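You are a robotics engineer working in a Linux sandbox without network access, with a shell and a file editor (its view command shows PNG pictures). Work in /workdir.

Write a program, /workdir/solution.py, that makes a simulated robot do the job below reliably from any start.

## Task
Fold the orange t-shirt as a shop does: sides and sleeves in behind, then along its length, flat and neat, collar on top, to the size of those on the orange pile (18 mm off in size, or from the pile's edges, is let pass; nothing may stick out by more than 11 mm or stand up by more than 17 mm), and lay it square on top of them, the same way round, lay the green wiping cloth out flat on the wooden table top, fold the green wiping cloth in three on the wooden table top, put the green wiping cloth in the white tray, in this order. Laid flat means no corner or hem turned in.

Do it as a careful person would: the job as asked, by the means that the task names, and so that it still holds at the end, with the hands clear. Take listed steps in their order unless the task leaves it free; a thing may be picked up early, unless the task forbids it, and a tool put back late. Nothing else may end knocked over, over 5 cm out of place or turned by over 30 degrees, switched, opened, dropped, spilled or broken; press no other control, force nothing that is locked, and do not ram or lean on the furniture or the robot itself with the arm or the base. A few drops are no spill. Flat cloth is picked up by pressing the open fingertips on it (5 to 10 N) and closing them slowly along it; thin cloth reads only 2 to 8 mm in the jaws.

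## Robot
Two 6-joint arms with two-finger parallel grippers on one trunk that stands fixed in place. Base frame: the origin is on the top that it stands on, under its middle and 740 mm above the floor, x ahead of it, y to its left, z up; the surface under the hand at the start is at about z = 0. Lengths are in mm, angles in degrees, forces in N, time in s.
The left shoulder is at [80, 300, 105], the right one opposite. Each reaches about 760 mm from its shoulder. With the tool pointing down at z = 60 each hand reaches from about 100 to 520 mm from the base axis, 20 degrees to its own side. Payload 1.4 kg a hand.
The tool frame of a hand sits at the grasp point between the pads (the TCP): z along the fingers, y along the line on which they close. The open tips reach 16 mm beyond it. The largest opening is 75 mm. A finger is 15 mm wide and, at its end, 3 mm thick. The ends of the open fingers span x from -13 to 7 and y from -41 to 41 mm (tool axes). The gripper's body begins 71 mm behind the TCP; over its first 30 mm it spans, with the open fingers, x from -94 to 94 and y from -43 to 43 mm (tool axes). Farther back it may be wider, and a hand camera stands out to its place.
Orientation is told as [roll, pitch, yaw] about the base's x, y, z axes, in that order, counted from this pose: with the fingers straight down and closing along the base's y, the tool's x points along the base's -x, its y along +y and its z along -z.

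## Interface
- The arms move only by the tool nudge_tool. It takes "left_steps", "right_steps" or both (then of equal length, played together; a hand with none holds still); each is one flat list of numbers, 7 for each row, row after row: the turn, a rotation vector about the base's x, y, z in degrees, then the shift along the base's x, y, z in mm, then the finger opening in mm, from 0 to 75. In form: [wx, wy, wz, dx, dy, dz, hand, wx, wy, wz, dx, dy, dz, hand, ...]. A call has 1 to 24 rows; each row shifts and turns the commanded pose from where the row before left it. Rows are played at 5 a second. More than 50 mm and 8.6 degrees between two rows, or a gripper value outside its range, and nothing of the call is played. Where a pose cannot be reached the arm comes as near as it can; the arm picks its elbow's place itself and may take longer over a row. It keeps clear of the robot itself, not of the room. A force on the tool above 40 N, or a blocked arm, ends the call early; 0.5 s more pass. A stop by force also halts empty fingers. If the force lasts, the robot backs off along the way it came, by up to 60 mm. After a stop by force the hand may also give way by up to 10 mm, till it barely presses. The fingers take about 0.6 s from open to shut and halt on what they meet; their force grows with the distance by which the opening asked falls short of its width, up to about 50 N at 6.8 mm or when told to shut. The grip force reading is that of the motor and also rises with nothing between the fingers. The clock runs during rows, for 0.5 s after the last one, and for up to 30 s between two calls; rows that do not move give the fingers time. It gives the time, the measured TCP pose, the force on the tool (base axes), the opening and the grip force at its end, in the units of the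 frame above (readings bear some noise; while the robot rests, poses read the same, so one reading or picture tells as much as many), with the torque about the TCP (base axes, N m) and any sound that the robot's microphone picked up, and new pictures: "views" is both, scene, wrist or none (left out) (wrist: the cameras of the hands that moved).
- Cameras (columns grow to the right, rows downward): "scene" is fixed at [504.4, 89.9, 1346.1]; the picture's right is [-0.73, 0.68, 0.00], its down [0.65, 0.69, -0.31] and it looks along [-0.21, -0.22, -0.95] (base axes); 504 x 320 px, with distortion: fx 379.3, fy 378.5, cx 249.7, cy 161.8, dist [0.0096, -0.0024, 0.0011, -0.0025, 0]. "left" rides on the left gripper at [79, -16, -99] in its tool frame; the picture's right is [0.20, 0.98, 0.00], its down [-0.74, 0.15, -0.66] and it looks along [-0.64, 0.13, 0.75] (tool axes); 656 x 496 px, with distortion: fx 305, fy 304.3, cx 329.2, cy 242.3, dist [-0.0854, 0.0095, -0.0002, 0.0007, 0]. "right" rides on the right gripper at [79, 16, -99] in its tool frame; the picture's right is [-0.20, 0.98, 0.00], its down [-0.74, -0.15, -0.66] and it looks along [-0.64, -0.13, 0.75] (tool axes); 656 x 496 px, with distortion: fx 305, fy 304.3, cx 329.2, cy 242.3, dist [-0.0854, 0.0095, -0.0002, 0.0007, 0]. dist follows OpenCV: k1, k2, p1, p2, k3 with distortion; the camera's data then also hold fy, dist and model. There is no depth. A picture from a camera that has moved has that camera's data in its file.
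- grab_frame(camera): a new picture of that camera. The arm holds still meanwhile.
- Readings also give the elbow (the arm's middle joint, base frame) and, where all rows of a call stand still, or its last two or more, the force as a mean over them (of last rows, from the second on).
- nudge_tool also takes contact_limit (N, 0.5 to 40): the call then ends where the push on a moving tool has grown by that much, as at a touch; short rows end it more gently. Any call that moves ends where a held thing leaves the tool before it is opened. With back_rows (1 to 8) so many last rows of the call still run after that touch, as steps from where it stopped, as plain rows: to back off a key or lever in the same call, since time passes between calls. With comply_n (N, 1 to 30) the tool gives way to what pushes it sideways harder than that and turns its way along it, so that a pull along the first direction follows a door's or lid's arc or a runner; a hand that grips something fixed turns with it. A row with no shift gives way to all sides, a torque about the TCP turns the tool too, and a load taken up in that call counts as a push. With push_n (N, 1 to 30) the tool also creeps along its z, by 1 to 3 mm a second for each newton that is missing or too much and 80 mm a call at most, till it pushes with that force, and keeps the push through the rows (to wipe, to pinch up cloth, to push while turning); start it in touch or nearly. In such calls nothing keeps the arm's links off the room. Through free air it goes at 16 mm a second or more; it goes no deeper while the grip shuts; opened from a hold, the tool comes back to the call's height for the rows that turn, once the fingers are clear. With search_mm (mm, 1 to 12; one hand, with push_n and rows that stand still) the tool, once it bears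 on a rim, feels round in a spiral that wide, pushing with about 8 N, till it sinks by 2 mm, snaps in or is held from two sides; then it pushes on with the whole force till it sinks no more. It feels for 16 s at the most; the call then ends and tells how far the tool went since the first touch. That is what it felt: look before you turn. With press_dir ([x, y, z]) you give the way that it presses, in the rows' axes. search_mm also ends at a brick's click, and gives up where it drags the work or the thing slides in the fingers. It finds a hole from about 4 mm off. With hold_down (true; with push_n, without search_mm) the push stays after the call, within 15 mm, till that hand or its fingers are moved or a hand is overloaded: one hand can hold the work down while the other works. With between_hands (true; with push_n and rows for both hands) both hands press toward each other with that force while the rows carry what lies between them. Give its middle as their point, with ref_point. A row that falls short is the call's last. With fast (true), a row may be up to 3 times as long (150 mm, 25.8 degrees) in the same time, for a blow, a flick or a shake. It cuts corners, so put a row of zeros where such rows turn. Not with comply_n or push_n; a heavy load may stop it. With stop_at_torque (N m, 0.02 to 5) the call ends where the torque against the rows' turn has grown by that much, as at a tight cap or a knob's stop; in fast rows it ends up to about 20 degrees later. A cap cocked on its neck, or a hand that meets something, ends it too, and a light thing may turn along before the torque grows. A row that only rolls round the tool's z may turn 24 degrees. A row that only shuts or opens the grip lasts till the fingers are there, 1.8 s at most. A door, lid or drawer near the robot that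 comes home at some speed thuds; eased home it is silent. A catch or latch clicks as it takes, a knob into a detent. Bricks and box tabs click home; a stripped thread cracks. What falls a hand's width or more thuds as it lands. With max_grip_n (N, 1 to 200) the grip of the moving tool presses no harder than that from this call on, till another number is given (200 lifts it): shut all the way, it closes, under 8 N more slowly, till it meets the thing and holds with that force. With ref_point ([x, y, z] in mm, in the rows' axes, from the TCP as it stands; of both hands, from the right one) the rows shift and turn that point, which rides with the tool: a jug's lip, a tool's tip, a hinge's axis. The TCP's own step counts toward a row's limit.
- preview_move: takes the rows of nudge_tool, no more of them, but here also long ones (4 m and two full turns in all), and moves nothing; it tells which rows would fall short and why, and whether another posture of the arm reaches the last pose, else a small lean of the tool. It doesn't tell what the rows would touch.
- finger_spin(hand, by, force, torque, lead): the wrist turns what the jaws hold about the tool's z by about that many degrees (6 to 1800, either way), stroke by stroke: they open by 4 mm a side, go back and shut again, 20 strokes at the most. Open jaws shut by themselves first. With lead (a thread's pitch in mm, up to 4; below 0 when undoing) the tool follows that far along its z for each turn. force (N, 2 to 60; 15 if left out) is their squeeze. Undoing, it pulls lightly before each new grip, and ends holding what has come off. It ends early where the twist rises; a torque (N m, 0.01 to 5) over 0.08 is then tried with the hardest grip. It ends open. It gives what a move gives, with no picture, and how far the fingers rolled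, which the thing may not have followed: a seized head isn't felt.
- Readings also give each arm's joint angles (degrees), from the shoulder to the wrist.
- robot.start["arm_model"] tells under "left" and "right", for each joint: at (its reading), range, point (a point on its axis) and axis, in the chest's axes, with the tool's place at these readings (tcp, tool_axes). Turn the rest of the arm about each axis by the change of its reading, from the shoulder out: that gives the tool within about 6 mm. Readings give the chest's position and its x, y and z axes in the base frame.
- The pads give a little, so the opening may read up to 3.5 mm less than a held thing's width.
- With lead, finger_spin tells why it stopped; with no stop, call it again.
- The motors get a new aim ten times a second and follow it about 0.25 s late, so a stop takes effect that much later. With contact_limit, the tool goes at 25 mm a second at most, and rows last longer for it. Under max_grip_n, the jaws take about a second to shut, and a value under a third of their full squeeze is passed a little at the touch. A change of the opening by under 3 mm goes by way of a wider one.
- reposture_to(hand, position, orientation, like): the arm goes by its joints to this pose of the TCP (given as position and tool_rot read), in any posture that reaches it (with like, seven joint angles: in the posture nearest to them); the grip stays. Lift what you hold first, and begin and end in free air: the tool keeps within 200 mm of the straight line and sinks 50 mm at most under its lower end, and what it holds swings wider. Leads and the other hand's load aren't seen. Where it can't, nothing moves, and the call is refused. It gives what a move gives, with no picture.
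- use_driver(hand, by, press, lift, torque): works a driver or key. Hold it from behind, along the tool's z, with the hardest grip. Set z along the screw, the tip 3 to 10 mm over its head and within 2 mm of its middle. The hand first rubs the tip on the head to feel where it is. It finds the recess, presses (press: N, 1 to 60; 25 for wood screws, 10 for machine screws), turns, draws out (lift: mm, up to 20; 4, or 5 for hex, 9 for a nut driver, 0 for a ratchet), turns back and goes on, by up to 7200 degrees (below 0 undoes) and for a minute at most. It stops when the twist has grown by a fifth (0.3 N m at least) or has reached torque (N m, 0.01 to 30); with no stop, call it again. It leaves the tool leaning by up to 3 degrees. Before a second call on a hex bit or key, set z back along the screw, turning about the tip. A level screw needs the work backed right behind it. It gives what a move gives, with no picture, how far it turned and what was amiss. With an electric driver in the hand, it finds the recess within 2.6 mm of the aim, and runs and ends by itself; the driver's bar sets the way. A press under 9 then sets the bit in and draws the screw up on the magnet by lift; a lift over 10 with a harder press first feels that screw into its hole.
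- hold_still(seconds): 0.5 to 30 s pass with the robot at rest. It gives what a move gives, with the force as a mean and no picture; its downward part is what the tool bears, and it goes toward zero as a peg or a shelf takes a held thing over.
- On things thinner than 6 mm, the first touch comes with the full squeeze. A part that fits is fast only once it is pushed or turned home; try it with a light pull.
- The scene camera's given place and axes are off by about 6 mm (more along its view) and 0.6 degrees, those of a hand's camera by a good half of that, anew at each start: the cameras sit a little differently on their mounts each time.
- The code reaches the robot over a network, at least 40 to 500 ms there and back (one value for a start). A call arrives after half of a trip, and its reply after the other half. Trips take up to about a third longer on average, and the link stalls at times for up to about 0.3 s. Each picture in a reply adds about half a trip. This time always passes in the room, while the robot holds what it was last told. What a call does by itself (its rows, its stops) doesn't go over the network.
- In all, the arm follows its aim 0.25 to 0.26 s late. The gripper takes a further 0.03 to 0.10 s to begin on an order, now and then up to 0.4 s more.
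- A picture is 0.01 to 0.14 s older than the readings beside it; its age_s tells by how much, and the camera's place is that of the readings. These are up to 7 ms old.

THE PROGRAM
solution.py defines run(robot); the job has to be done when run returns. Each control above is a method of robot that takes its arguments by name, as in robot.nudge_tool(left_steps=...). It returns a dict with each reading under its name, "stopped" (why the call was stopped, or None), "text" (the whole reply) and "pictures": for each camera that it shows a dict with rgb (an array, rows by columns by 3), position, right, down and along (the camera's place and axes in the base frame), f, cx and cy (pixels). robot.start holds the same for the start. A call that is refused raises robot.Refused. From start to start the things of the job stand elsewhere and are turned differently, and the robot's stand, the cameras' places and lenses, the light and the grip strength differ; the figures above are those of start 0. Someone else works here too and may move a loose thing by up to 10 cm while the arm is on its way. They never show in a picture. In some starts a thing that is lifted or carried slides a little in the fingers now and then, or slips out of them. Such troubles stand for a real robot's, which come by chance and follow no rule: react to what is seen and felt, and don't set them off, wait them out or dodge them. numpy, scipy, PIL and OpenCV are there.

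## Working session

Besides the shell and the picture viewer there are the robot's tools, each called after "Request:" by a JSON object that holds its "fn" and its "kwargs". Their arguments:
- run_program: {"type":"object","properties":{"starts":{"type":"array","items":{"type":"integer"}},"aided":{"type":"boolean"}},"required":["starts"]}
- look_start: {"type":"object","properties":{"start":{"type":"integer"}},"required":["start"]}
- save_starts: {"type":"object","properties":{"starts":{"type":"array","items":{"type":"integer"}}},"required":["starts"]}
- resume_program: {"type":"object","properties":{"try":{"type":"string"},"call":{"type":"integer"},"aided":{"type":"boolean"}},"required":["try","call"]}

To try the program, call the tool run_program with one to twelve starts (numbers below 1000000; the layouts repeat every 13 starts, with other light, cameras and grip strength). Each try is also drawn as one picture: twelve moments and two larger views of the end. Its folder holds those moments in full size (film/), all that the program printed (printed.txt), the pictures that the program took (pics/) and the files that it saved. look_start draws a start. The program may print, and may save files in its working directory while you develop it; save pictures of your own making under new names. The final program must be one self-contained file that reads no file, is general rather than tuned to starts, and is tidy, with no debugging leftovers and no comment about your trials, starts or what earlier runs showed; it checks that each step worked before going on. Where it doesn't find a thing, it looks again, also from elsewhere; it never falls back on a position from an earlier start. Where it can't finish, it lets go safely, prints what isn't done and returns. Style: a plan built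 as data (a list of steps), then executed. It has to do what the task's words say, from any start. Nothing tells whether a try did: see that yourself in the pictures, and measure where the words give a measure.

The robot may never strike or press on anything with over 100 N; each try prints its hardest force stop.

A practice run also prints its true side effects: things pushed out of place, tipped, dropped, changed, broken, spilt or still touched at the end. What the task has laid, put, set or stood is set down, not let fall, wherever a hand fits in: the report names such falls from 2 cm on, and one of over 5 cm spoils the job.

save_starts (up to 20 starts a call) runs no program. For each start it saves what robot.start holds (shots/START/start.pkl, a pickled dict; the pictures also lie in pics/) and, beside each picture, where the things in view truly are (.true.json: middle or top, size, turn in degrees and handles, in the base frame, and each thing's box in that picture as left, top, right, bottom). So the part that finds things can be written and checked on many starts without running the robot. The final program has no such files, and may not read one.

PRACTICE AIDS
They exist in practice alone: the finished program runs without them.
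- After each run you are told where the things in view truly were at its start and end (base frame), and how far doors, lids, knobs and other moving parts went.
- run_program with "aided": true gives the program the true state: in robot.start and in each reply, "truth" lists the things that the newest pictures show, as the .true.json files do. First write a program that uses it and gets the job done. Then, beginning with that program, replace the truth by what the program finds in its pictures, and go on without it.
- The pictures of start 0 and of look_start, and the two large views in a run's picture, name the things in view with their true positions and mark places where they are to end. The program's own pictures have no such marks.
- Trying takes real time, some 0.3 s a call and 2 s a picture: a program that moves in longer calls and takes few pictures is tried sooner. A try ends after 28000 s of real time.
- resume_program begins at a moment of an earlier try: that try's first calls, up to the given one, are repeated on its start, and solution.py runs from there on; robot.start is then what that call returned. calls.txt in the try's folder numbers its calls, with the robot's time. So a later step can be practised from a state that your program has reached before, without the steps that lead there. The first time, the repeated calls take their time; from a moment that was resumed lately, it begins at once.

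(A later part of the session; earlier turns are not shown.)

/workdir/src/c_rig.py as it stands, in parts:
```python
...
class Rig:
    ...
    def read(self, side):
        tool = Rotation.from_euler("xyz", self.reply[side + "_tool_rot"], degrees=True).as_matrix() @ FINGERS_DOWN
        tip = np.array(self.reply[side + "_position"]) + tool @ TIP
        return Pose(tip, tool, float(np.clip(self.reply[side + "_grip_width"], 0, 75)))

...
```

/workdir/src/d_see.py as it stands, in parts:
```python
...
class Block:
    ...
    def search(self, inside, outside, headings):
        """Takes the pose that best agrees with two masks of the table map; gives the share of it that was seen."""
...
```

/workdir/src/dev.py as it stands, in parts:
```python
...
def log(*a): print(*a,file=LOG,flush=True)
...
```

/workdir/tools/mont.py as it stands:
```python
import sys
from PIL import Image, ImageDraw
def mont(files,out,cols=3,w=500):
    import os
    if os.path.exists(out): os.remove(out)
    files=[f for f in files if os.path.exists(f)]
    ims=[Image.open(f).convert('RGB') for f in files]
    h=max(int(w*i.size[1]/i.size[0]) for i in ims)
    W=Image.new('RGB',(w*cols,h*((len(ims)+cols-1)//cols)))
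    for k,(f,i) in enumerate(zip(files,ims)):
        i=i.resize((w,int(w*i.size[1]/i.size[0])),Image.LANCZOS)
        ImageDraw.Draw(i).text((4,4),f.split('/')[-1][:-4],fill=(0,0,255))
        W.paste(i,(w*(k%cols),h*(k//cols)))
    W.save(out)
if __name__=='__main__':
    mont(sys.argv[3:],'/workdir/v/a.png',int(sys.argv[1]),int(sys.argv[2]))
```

View /workdir/v/a.png

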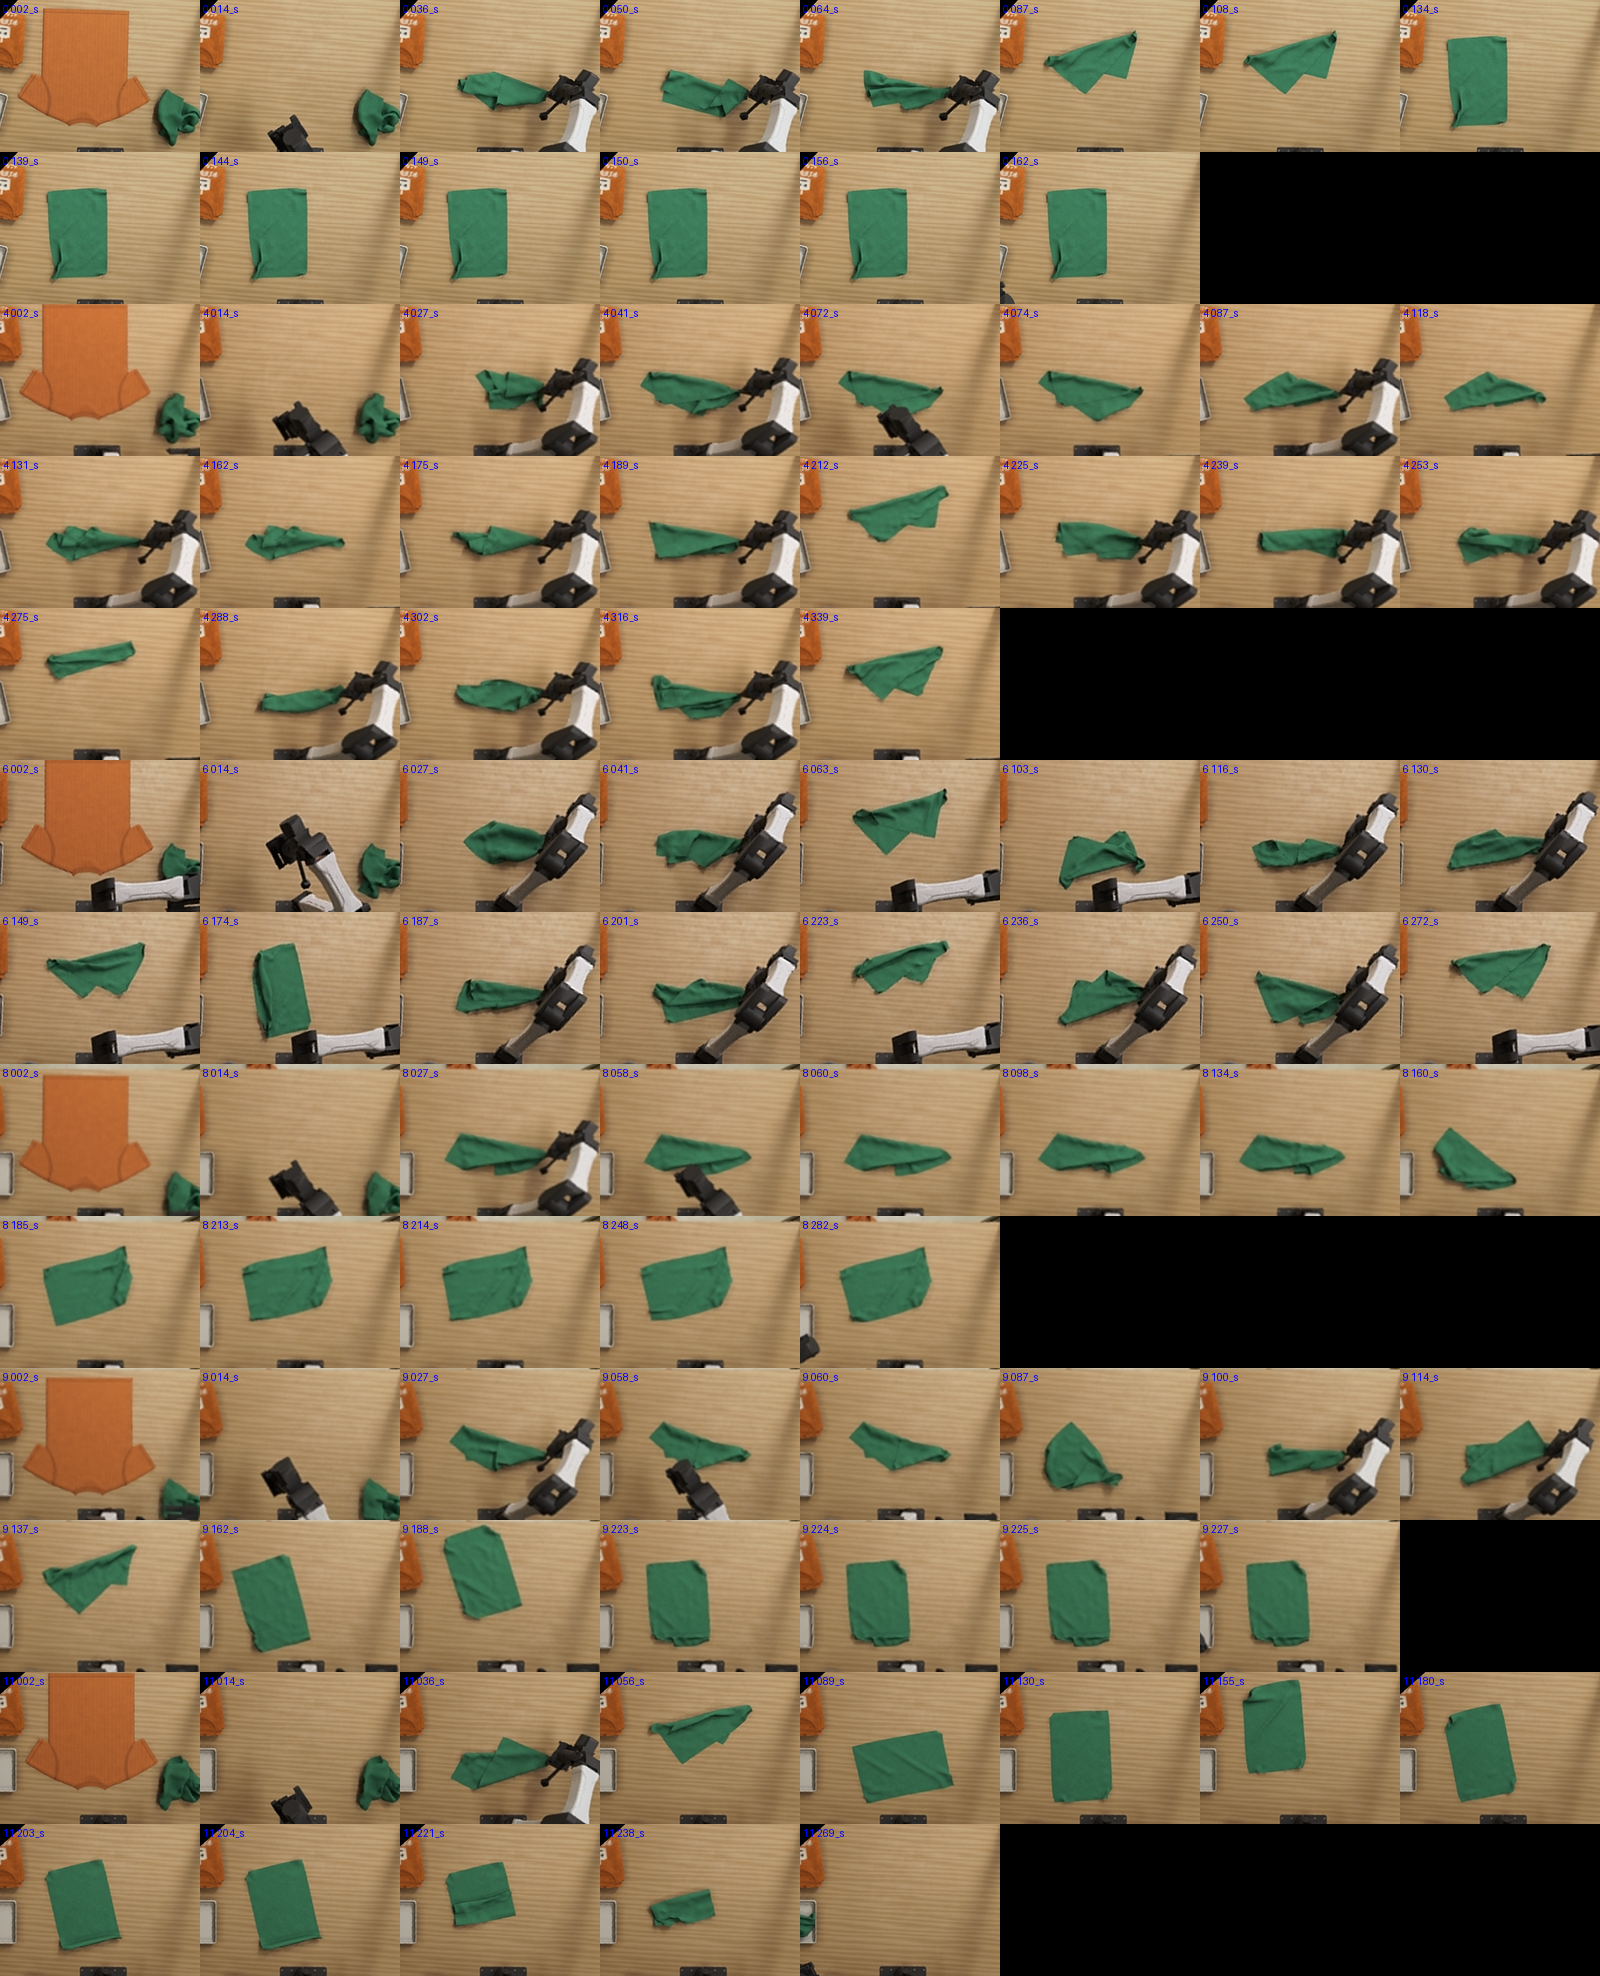

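```bash
cd /workdir; for s in 0 4 6 8 9 11; do echo == $s; grep -E "SETBACK|MISS|flat\?|^pair|^tail|STEP" runs/016_start$s/log.txt | cut -c1-130 | awk '{printf "%s ; ", $0} END {print ""}' | sed 's/  */ /g'; done
```

```text
== 0
STEP lay_flat {'rounds': 6} call 12 ; MISS ['right'] ; tail [ 332. -116.] 369 ; tail [ 326. -134.] 350 ; tail [ 390. -142.] 352 ; pair [432. -64.7] [ 304.2 -234. ] 247.0 1.93 107.41587339921142 ; MISS ['right'] ; SETBACK right hand out of reach, approached as far as the arm can: row 1 (row 1: the arm would meet the other arm; short by 21.0 m ; pair [438. -61.8] [ 302.9 -232. ] 247.0 2.58 99.34786644770364 ; flat? [ 352.5 -203.1] 2 381 241 0.964 [19. 4.8 8.8 7.6] ; pair [527.8 -76.2] [ 535.8 -317.3] 247.0 2.83 56.90360223189275 ; SETBACK the cloth is not where it was seen ; flat? [ 352.5 -203.1] 2 380 241 0.965 [19. 4.8 8.8 7.5] ; pair [527.8 -76.2] [ 535.8 -317.3] 247.0 2.85 56.89914933152191 ; SETBACK the cloth is not where it was seen ; flat? [ 352.5 -203.1] 2 380 241 0.964 [19. 4.7 8.9 7.5] ; pair [527.8 -76.2] [ 535.8 -317.3] 247.0 2.83 56.884984153958484 ; SETBACK the cloth is not where it was seen ; SETBACK the green cloth does not lie flat ; STEP fold_third {'way': -1} call 149 ; SETBACK right hand out of reach, approached as far as the arm can: row 12 (row 12: the arm would meet the other arm; short by 6.0 ; STEP fold_third {'way': -1} call 152 ; SETBACK stopped in row 12 (left hand): the arm was blocked (arm near the other arm); the commanded pose is now the measured one ; 
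== 4
STEP lay_flat {'rounds': 6} call 12 ; tail [ 396. -198.] 271 ; tail [360. -48.] 412 ; MISS ['left'] ; MISS ['left'] ; MISS ['left'] ; SETBACK the fingers shut on nothing ; pair [ 204. -286.] [ 335.8 -467.8] 247.0 1.31 inf ; pair [409.3 -82. ] [ 335.8 -467.8] 378.0 0.87 30.974118796806078 ; pair [ 284.2 -114.7] [ 204. -286.] 247.0 0.3 60.1210444046377 ; pair [ 284.2 -114.7] [ 335.8 -467.8] 378.0 -0.67 58.0946704679975 ; tail [292. -62.] 397 ; MISS ['left'] ; MISS ['left'] ; MISS ['left'] ; SETBACK the fingers shut on nothing ; tail [328. -70.] 387 ; MISS ['left'] ; MISS ['left'] ; MISS ['left'] ; SETBACK the fingers shut on nothing ; tail [ 368. -100.] 359 ; tail [406. -84.] 382 ; pair [464. -84.9] [ 400.7 -436. ] 378.0 -0.24 37.65580854679284 ; tail [ 352. -112.] 347 ; tail [ 334. -122.] 336 ; tail [ 338. -120.] 336 ; tail [ 280. -132.] 330 ; tail [ 350. -112.] 346 ; tail [398. -98.] 366 ; SETBACK the green cloth does not lie flat ; 
== 6
STEP lay_flat {'rounds': 6} call 12 ; tail [ 356. -146.] 329 ; tail [ 300. -112.] 358 ; pair [ 302.2 -236. ] [ 376.2 -438. ] 247.0 1.74 131.4741988534056 ; MISS ['left'] ; pair [ 156.1 -150. ] [ 230.7 -452. ] 378.0 0.96 117.17429280743282 ; pair [ 156.1 -150. ] [ 260. -479.8] 378.0 0.5 52.90823142818083 ; pair [ 156.1 -150. ] [ 389.1 -400. ] 378.0 -1.58 24.605311277131072 ; tail [318. -96.] 377 ; tail [242. -78.] 404 ; pair [488. -74.2] [ 340.2 -228. ] 247.0 1.49 42.33986356120509 ; pair [ 529.8 -126. ] [ 168.9 -156. ] 378.0 0.79 56.95284112650379 ; pair [ 561.3 -264. ] [ 202.7 -322. ] 378.0 0.52 inf ; pair [ 529.8 -126. ] [ 202.7 -322. ] 378.0 -2.02 45.205781082226345 ; tail [ 294. -110.] 360 ; tail [ 360. -102.] 372 ; pair [ 406.9 -394. ] [ 569.8 -490. ] 247.0 0.78 inf ; pair [ 358. -206.] [ 406.9 -394. ] 247.0 0.08 158.38060377466033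 ; pair [ 358. -206.] [ 569.8 -490. ] 378.0 -0.15 122.53759326964808 ; tail [ 240. -124.] 360 ; tail [ 430. -112.] 377 ; SETBACK the green cloth does not lie flat ; 
== 8
STEP lay_flat {'rounds': 6} call 12 ; tail [290. -66.] 421 ; MISS ['left'] ; MISS ['left'] ; MISS ['left'] ; SETBACK the fingers shut on nothing ; pair [ 230.2 -280.2] [ 302. -503.9] 247.0 2.19 inf ; pair [284. -64.2] [ 230.2 -280.2] 247.0 1.64 87.82724513987253 ; MISS ['left'] ; MISS ['left'] ; MISS ['left'] ; SETBACK the fingers shut on nothing ; pair [294. -38.9] [ 252.2 -278. ] 247.0 1.81 75.57379344907017 ; MISS ['left'] ; MISS ['left'] ; MISS ['left'] ; SETBACK the fingers shut on nothing ; pair [ 236.7 -280. ] [ 302. -477.8] 247.0 1.29 130.53325972618077 ; pair [421.8 -82. ] [ 198. -353.8] 378.0 1.34 45.87551279784239 ; flat? [ 398.6 -243.1] 2 319 339 0.895 [83.1 28.6 8.9 71.9] ; pair [467.8 -58.9] [ 237.6 -114. ] 247.0 1.84 35.90371770709158 ; MISS ['right'] ; SETBACK right hand out of reach, approached as far as the arm can: row 1 (row 1: the arm would meet the other arm; short by 46.0 m ; SETBACK the green cloth does not lie flat ; STEP fold_third {'way': -1} call 213 ; MISS ['right'] ; MISS ['right'] ; MISS ['right'] ; SETBACK the fingers shut on nothing ; STEP fold_third {'way': -1} call 246 ; MISS ['right'] ; MISS ['right'] ; MISS ['right'] ; SETBACK the fingers shut on nothing ; 
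== 9
STEP lay_flat {'rounds': 6} call 12 ; tail [392. -88.] 405 ; MISS ['left'] ; MISS ['left'] ; MISS ['left'] ; SETBACK the fingers shut on nothing ; pair [ 266.7 -258. ] [ 330. -501.6] 247.0 1.81 61.46870535904518 ; pair [ 462. -172.] [ 236. -382.2] 378.0 0.16 84.41313768141913 ; tail [ 258. -170.] 328 ; tail [ 228. -132.] 372 ; pair [476. -56.9] [ 306.4 -204. ] 247.0 2.32 85.8160955882531 ; flat? [ 340.3 -175.4] 16 376 242 0.958 [12.2 19.9 10.1 9.4] ; pair [476. -11.6] [ 537.8 -245.8] 247.0 2.05 29.99832589753998 ; flat? [ 477.6 -215.6] 18 374 244 0.943 [ 9. 29.8 38.1 23.5] ; pair [ 306. -144.2] [ 340. -379.1] 247.0 1.26 69.02047065424298 ; MISS ['right'] ; SETBACK the green cloth does not lie flat ; STEP fold_third {'way': -1} call 223 ; SETBACK the corners of the green cloth are out of reach ; STEP fold_third {'way': -1} call 224 ; SETBACK the corners of the green cloth are out of reach ; 
== 11
STEP lay_flat {'rounds': 6} call 12 ; MISS ['right'] ; tail [248. -90.] 407 ; pair [454. -88.2] [ 312.9 -220. ] 247.0 1.45 inf ; pair [ 312.9 -220. ] [ 546. -510.] 378.0 1.41 61.71684196734525 ; MISS ['left'] ; flat? [ 297.6 -305.5] 13 257 376 1.0 [ 4.9 13.5 19.5 3.5] ; pair [376. -94.9] [ 144.9 -156.2] 247.0 3.04 56.089995845047156 ; MISS ['left'] ; MISS ['left'] ; flat? [ 339.7 -212.8] 2 384 250 1.009 [23.4 10.1 6.5 14.7] ; pair [ 522.4 -100. ] [ 533.1 -322. ] 247.0 2.24 57.61525360429693 ; flat? [ 466.8 -183.1] 4 385 247 0.968 [20.3 8.2 8.1 48.4] ; pair [272.2 -80.2] [ 296.2 -302. ] 247.0 2.05 38.97642614390348 ; flat? [ 355. -210.6] 11 382 250 1.002 [18.9 7.7 7. 31.7] ; pair [ 148.9 -132.2] [ 190.2 -346. ] 247.0 1.9 83.40533611273783 ; SETBACK the green cloth does not lie flat ; STEP fold_third {'way': -1} call 203 ; STEP fold_third {'way': 1} call 219 ; STEP into_tray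 {} call 236 ; 
```

```bash
cd /workdir; python3 - <<'E'
import re
for s in (0,4,6,8,9,11):
    L=open(f'runs/016_start{s}/log.txt').read().splitlines(); out=[]; ed={}
    for l in L:
        m=re.match(r'edge (\w+) \[(.*?)\] (None|\[.*?\]) head (\S+) lean (\S+) normal (\S+)',l)
        if m: ed[m[1][0]]=(m[2].split(),m[4],m[5],m[6])
        if ' press ' in l:
            pr={p[0]:re.search(r'F\[(.*?)\]',p)[1].split()[2] for p in l.split('|')[1:]}
        if ' held ' in l:
            for p in l.split('|')[1:]:
                w=float(re.search(r' w([\d.]+)',p)[1]); e=ed[p[0]]
                out.append(f"{l[:3].strip()}{p[0]}({float(e[0][0]):.0f},{float(e[0][1]):.0f}) h{e[1]} l{float(e[2]):.0f} F{pr[p[0]]} w{w}{'!' if w<.6 else ''}")
    print(s,' | '.join(out))
E
```

```text
0 22r(103,-601) h-89 l0 F6.8 w0.1! | 31r(103,-601) h-89 l0 F6.5 w5.8 | 45r(334,-136) h8 l0 F5.6 w1.9 | 59r(322,-154) h-8 l0 F6.8 w2.6 | 72l(377,-157) h-40 l33 F8.2 w2.1 | 98l(434,-85) h-23 l30 F0.8 w1.9 | 98r(324,-232) h52 l0 F0.3 w0.0! | 119l(438,-82) h-38 l27 F9.4 w2.5 | 119r(323,-230) h67 l0 F2.9 w1.9
4 22r(164,-558) h14 l0 F11.1 w3.6 | 36r(391,-211) h-22 l0 F7.8 w2.0 | 49l(361,-62) h2 l21 F8.3 w0.0! | 58l(356,-60) h2 l21 F10.7 w0.3! | 67l(357,-59) h2 l21 F9.2 w0.0! | 82r(328,-456) h30 l0 F5.5 w1.7 | 95l(292,-76) h-6 l12 F7.9 w0.2! | 104l(294,-74) h-6 l12 F9.1 w0.0! | 113l(295,-74) h-6 l12 F8.3 w0.0! | 126r(296,-468) h-35 l0 F8.2 w2.2 | 139l(329,-84) h-3 l21 F10.6 w0.0! | 148l(323,-82) h-3 l21 F9.7 w0.0! | 157l(326,-82) h-3 l21 F9.8 w0.0! | 170r(325,-462) h-24 l0 F7.6 w4.4 | 184r(364,-113) h-21 l0 F7.5 w2.7 | 197l(398,-95) h-34 l24 F8.4 w1.6 | 220r(457,-97) h-25 l0 F8.3 w4.5 | 234r(354,-126) h8 l0 F8. w3.1 | 248r(335,-136) h1 l0 F7.7 w2.6 | 261l(336,-134) h-13 l33 F10.1 w2.6 | 283r(541,-415) h-118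 l0 F8.3 w3.8 | 297r(286,-145) h27 l0 F7. w2.8 | 311r(346,-125) h-21 l0 F6.7 w2.5 | 324l(389,-109) h-36 l27 F10.8 w2.2
6 22r(318,-603) h-80 l0 F7.7 w2.6 | 36r(354,-166) h-5 l0 F6.9 w2.8 | 49l(311,-128) h-127 l30 F4.6 w1.8 | 74l(322,-236) h-94 l39 F4.3 w0.0! | 74r(392,-426) h-6 l0 F4. w2.4 | 83l(318,-241) h-94 l39 F6. w2.0 | 111r(250,-456) h-99 l0 F1.9 w7.3 | 125r(314,-116) h-9 l0 F4.6 w2.3 | 138l(254,-94) h-146 l0 F6.5 w2.3 | 160l(478,-92) h-51 l27 F2.8 w2.5 | 160r(360,-226) h-39 l0 F1. w2.2 | 182r(186,-167) h69 l0 F5.2 w2.3 | 196r(302,-128) h20 l0 F3.5 w2.5 | 209l(358,-122) h-10 l24 F3.3 w2.4 | 231r(443,-123) h32 l0 F7.4 w4.0 | 245r(246,-143) h18 l0 F5.8 w2.0 | 258l(416,-127) h-43 l24 F4. w2.0
8 22r(23,-601) h-105 l0 F8.8 w2.0 | 35l(295,-81) h17 l21 F9.6 w0.0! | 44l(301,-76) h17 l21 F10.8 w0.2! | 53l(299,-75) h17 l21 F11.1 w0.0! | 71l(288,-80) h-14 l9 F9.5 w0.0! | 71r(243,-290) h101 l0 F4.4 w2.8 | 80l(291,-75) h-14 l9 F13.1 w0.0! | 90l(292,-75) h-14 l9 F9.6 w0.2! | 109l(297,-55) h-11 l6 F8.6 w0.2! | 109r(267,-283) h117 l0 F4.7 w2.6 | 118l(300,-50) h-11 l6 F6.3 w0.0! | 127l(299,-50) h-11 l6 F-0.2 w0.0! | 145l(251,-288) h-72 l39 F9.6 w2.9 | 145r(303,-462) h19 l0 F7.2 w1.4 | 171l(406,-84) h-40 l21 F9.6 w2.6 | 171r(202,-338) h-60 l0 F8. w3.2 | 196l(459,-72) h-81 l24 F0.2 w2.7 | 196r(252,-122) h103 l0 F-0.4 w0.0! | 205r(250,-118) h103 l0 F1.1 w2.1 | 225l(267,-81) h-91 l6 F6.8 w1.9 | 225r(278,-405) h-86 l0 F6.9 w0.0! | 234r(278,-405) h-86 l0 F5.5 w0.0! | 243r(278,-405) h-86 l0 F6.8 w0.2! | 259l(264,-82) h-84 l3 F7.2 w1.8 | 259r(286,-410) h-86 l0 F6.8 w0.0! | 268r(286,-410) h-86 l0 F7.6 w0.0! | 277r(286,-410) h-86 l0 F7.8 w0.1!
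9 22r(40,-627) h-71 l0 F6.9 w1.7 | 35l(392,-108) h-6 l33 F7.7 w0.0! | 44l(388,-105) h-6 l33 F9.8 w0.0! | 53l(387,-106) h-6 l33 F10.1 w0.0! | 71l(286,-262) h-83 l39 F9.7 w2.2 | 71r(330,-482) h-4 l0 F5.9 w1.8 | 95r(230,-363) h-133 l0 F4.7 w3.4 | 109r(271,-185) h44 l0 F7.9 w2.9 | 122l(232,-152) h-2 l33 F5. w2.4 | 148l(468,-75) h-35 l27 F9.9 w2.3 | 148r(326,-204) h42 l0 F6.7 w2.2 | 173l(467,-29) h-24 l21 F10.5 w1.7 | 173r(522,-233) h53 l0 F5.7 w2.4 | 199l(318,-160) h-113 l36 F10.9 w2.8 | 199r(350,-362) h-27 l0 F6.6 w0.0! | 208r(348,-366) h-27 l0 F1.7 w3.0
11 22r(128,-571) h-91 l0 F8.9 w0.4! | 31r(126,-578) h-91 l0 F8.2 w1.9 | 44l(252,-103) h18 l0 F6.2 w1.4 | 67l(327,-222) h-93 l36 F6.1 w0.0! | 67r(540,-497) h23 l15 F8.3 w1.9 | 76l(324,-222) h-93 l36 F5.2 w1.7 | 100l(369,-107) h-45 l15 F7.8 w0.1! | 100r(157,-163) h85 l0 F5.9 w2.9 | 109l(371,-106) h-45 l15 F7.2 w0.3! | 118l(369,-105) h-45 l15 F8.1 w1.2 | 141l(511,-108) h-35 l36 F4.3 w2.1 | 141r(522,-313) h51 l0 F1.6 w2.0 | 166l(283,-89) h-128 l3 F5.7 w1.8 | 166r(307,-293) h-21 l0 F5.5 w2.5 | 191l(161,-139) h-100 l3 F4.8 w1.9 | 191r(200,-336) h83 l0 F8.7 w2.3 | 215l(169,-143) h-76 l3 F8.6 w2.1 | 215r(219,-368) h-75 l0 F6.7 w2.7 | 232l(478,-72) h-42 l24 F6.8 w2.3 | 232r(531,-298) h-75 l0 F7.1 w2.3 | 255l(351,-94) h-76 l6 F5.3 w3.8 | 255r(410,-322) h-79 l0 F5.8 w4.6
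```

```bash
cd /workdir; python3 tools/mont.py 4 400 runs/016_start4/w_04[4-9]* runs/016_start4/w_19[3-7]* runs/016_start8/w_03[1-5]*  runs/016_start9/w_03[1-5]* runs/016_start8/w_23[0-4]* runs/016_start11/w_10[5-9]* ; grep -E "^ ?(4[3-9]|19[1-7]) " runs/016_start4/log.txt | cut -c1-200;  grep -E "^ ?(29|3[0-5]|22[89]|23[0-4]) " runs/016_start8/log.txt | cut -c1-200
```

```text
 45 press    t=66.9 |l [345.5 -93.5   8.1] err[  9.5 -12.2  29.2] rot[-3.8 -2.8  0.1] F[-0.5  1.8  8.3] w45.9 
 47 shut     t=69.5 |l [ 345.6 -106.1    6. ] err[11.2 -5.  34.9] rot[-3.2 -2.9  0.1] F[-0.6  2.7  9.3] w0.0 
 49 held     t=71.2 |l [ 347.7 -113.9   15.3] err[-0.7  3.   1. ] rot[ 0.3  0.3 -0. ] F[-2.4  2.9 -0.7] w0.0 
193 press    t=258.9 |l [ 389.9 -127.3    9.7] err[ 16.6 -16.   37.6] rot[-5.4 -3.8  0.2] F[0.6 0.7 8.4] w46.1 
195 shut     t=261.5 |l [ 381.5 -136.8    8.6] err[ 24.2 -11.9  45.2] rot[-5.6 -5.5  0.4] F[0.4 3.5 7.7] w1.4 
197 held     t=263.0 |l [ 380.6 -144.1   21.3] err[3.5 3.2 6.3] rot[-0.1 -0.5  0.3] F[ 0.2  1.4 -0.6] w1.6 
 31 press    t=47.5 |l [ 283.2 -102.8    9.5] err[ 7.1 -9.8 27.9] rot[-3.3 -2.1  0. ] F[ 1.6 -1.   9.6] w48.0 
 33 shut     t=50.3 |l [ 287.3 -115.4    6.4] err[ 6.3 -1.9 32.2] rot[-2.2 -2.   0.2] F[-1.   4.1  9.1] w0.0 
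 35 held     t=52.0 |l [ 291.  -120.3   14.6] err[-0.7  5.2  0.7] rot[0.7 0.5 0.2] F[-1.3  2.9 -0.7] w0.0 
230 press    t=300.7 |r [ 287.3 -407.8    0.5] err[4.6 0.  7.2] rot[ 0.  -1.1  0. ] F[ 0.1 -0.3  5.5] w52.7 
232 shut     t=303.7 |r [ 301.8 -406.7    0.5] err[-5.2 -0.3 10.5] rot[ 0.3 -0.3  0.3] F[-3.8 -1.   8.7] w0.0 
234 held     t=305.3 |r [ 313.2 -405.6    8.9] err[-4.7  0.3 -2.4] rot[-0.2  0.7  0. ] F[-1.9  0.5 -0.5] w0.0 
```

View /workdir/v/a.png

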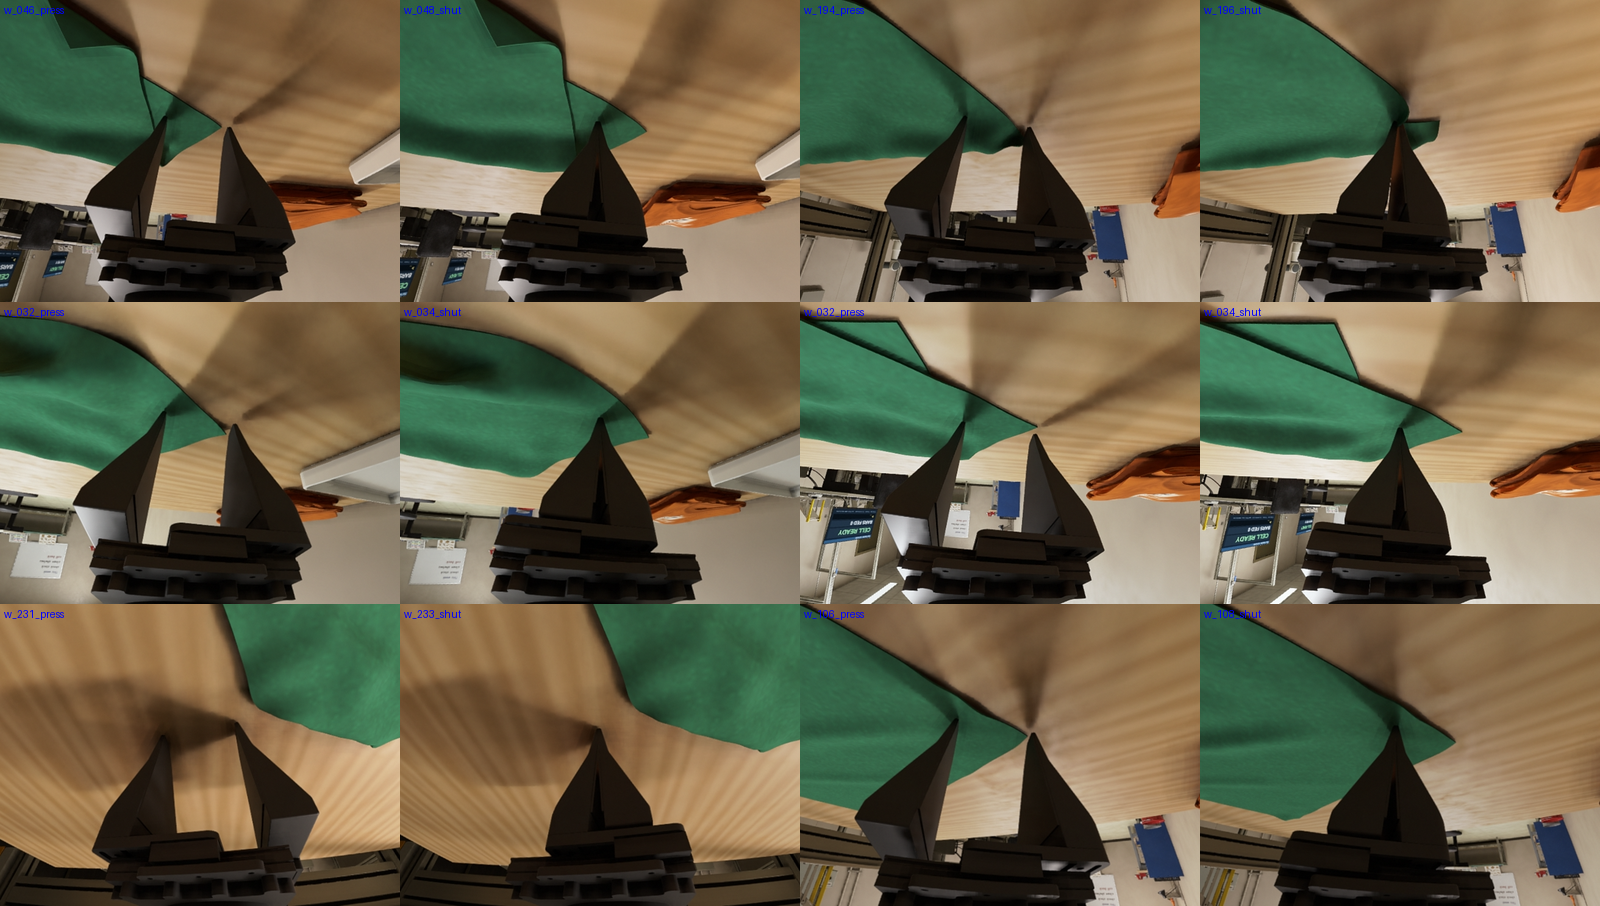

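```bash
cd /workdir; ls runs/016_start11/pics | grep -v json | tr '\n' ' ' | cut -c1-1500; python3 tools/mont.py 4 400 runs/016_start11/w_13[69]* runs/016_start11/w_14[089]* runs/016_start11/w_15[12]* runs/016_start11/w_16[12]* runs/016_start11/w_17[67]* runs/016_start11/w_18[67]* runs/016_start11/w_21[01]* runs/016_start11/top_264*
```

```text
000_left.png 000_right.png 000_scene.png 002_scene.png 004_left.png 005_right.png 017_scene.png 019_right.png 023_right.png 025_right.png 030_right.png 033_right.png 036_right.png 043_scene.png 045_left.png 049_left.png 051_left.png 057_scene.png 058_left.png 059_right.png 061_left.png 062_right.png 066_scene.png 068_left.png 069_right.png 073_left.png 074_right.png 076_left.png 077_right.png 083_left.png 086_left.png 089_left.png 096_scene.png 097_left.png 098_right.png 100_left.png 101_right.png 105_scene.png 107_left.png 108_right.png 111_left.png 113_right.png 115_left.png 116_right.png 121_left.png 124_left.png 126_left.png 131_left.png 134_left.png 137_left.png 142_scene.png 143_left.png 144_right.png 146_left.png 147_right.png 151_scene.png 153_left.png 154_right.png 157_left.png 158_right.png 160_left.png 162_right.png 170_scene.png 171_left.png 172_right.png 174_left.png 175_right.png 179_scene.png 181_left.png 182_right.png 185_left.png 186_right.png 188_left.png 189_right.png 197_scene.png 198_left.png 199_right.png 201_left.png 202_right.png 205_scene.png 207_left.png 208_right.png 211_left.png 212_right.png 214_left.png 215_right.png 221_scene.png 222_left.png 223_right.png 225_left.png 226_right.png 230_scene.png 231_scene.png 233_left.png 234_right.png 237_left.png 238_right.png 240_left.png 241_right.png 245_left.png 246_right.png 249_scene.png 251_left.png 252_right.png 255_left.png 256_right.png 258_left.png 259_right.png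 263_left.png 264_right.png 267_scene
```

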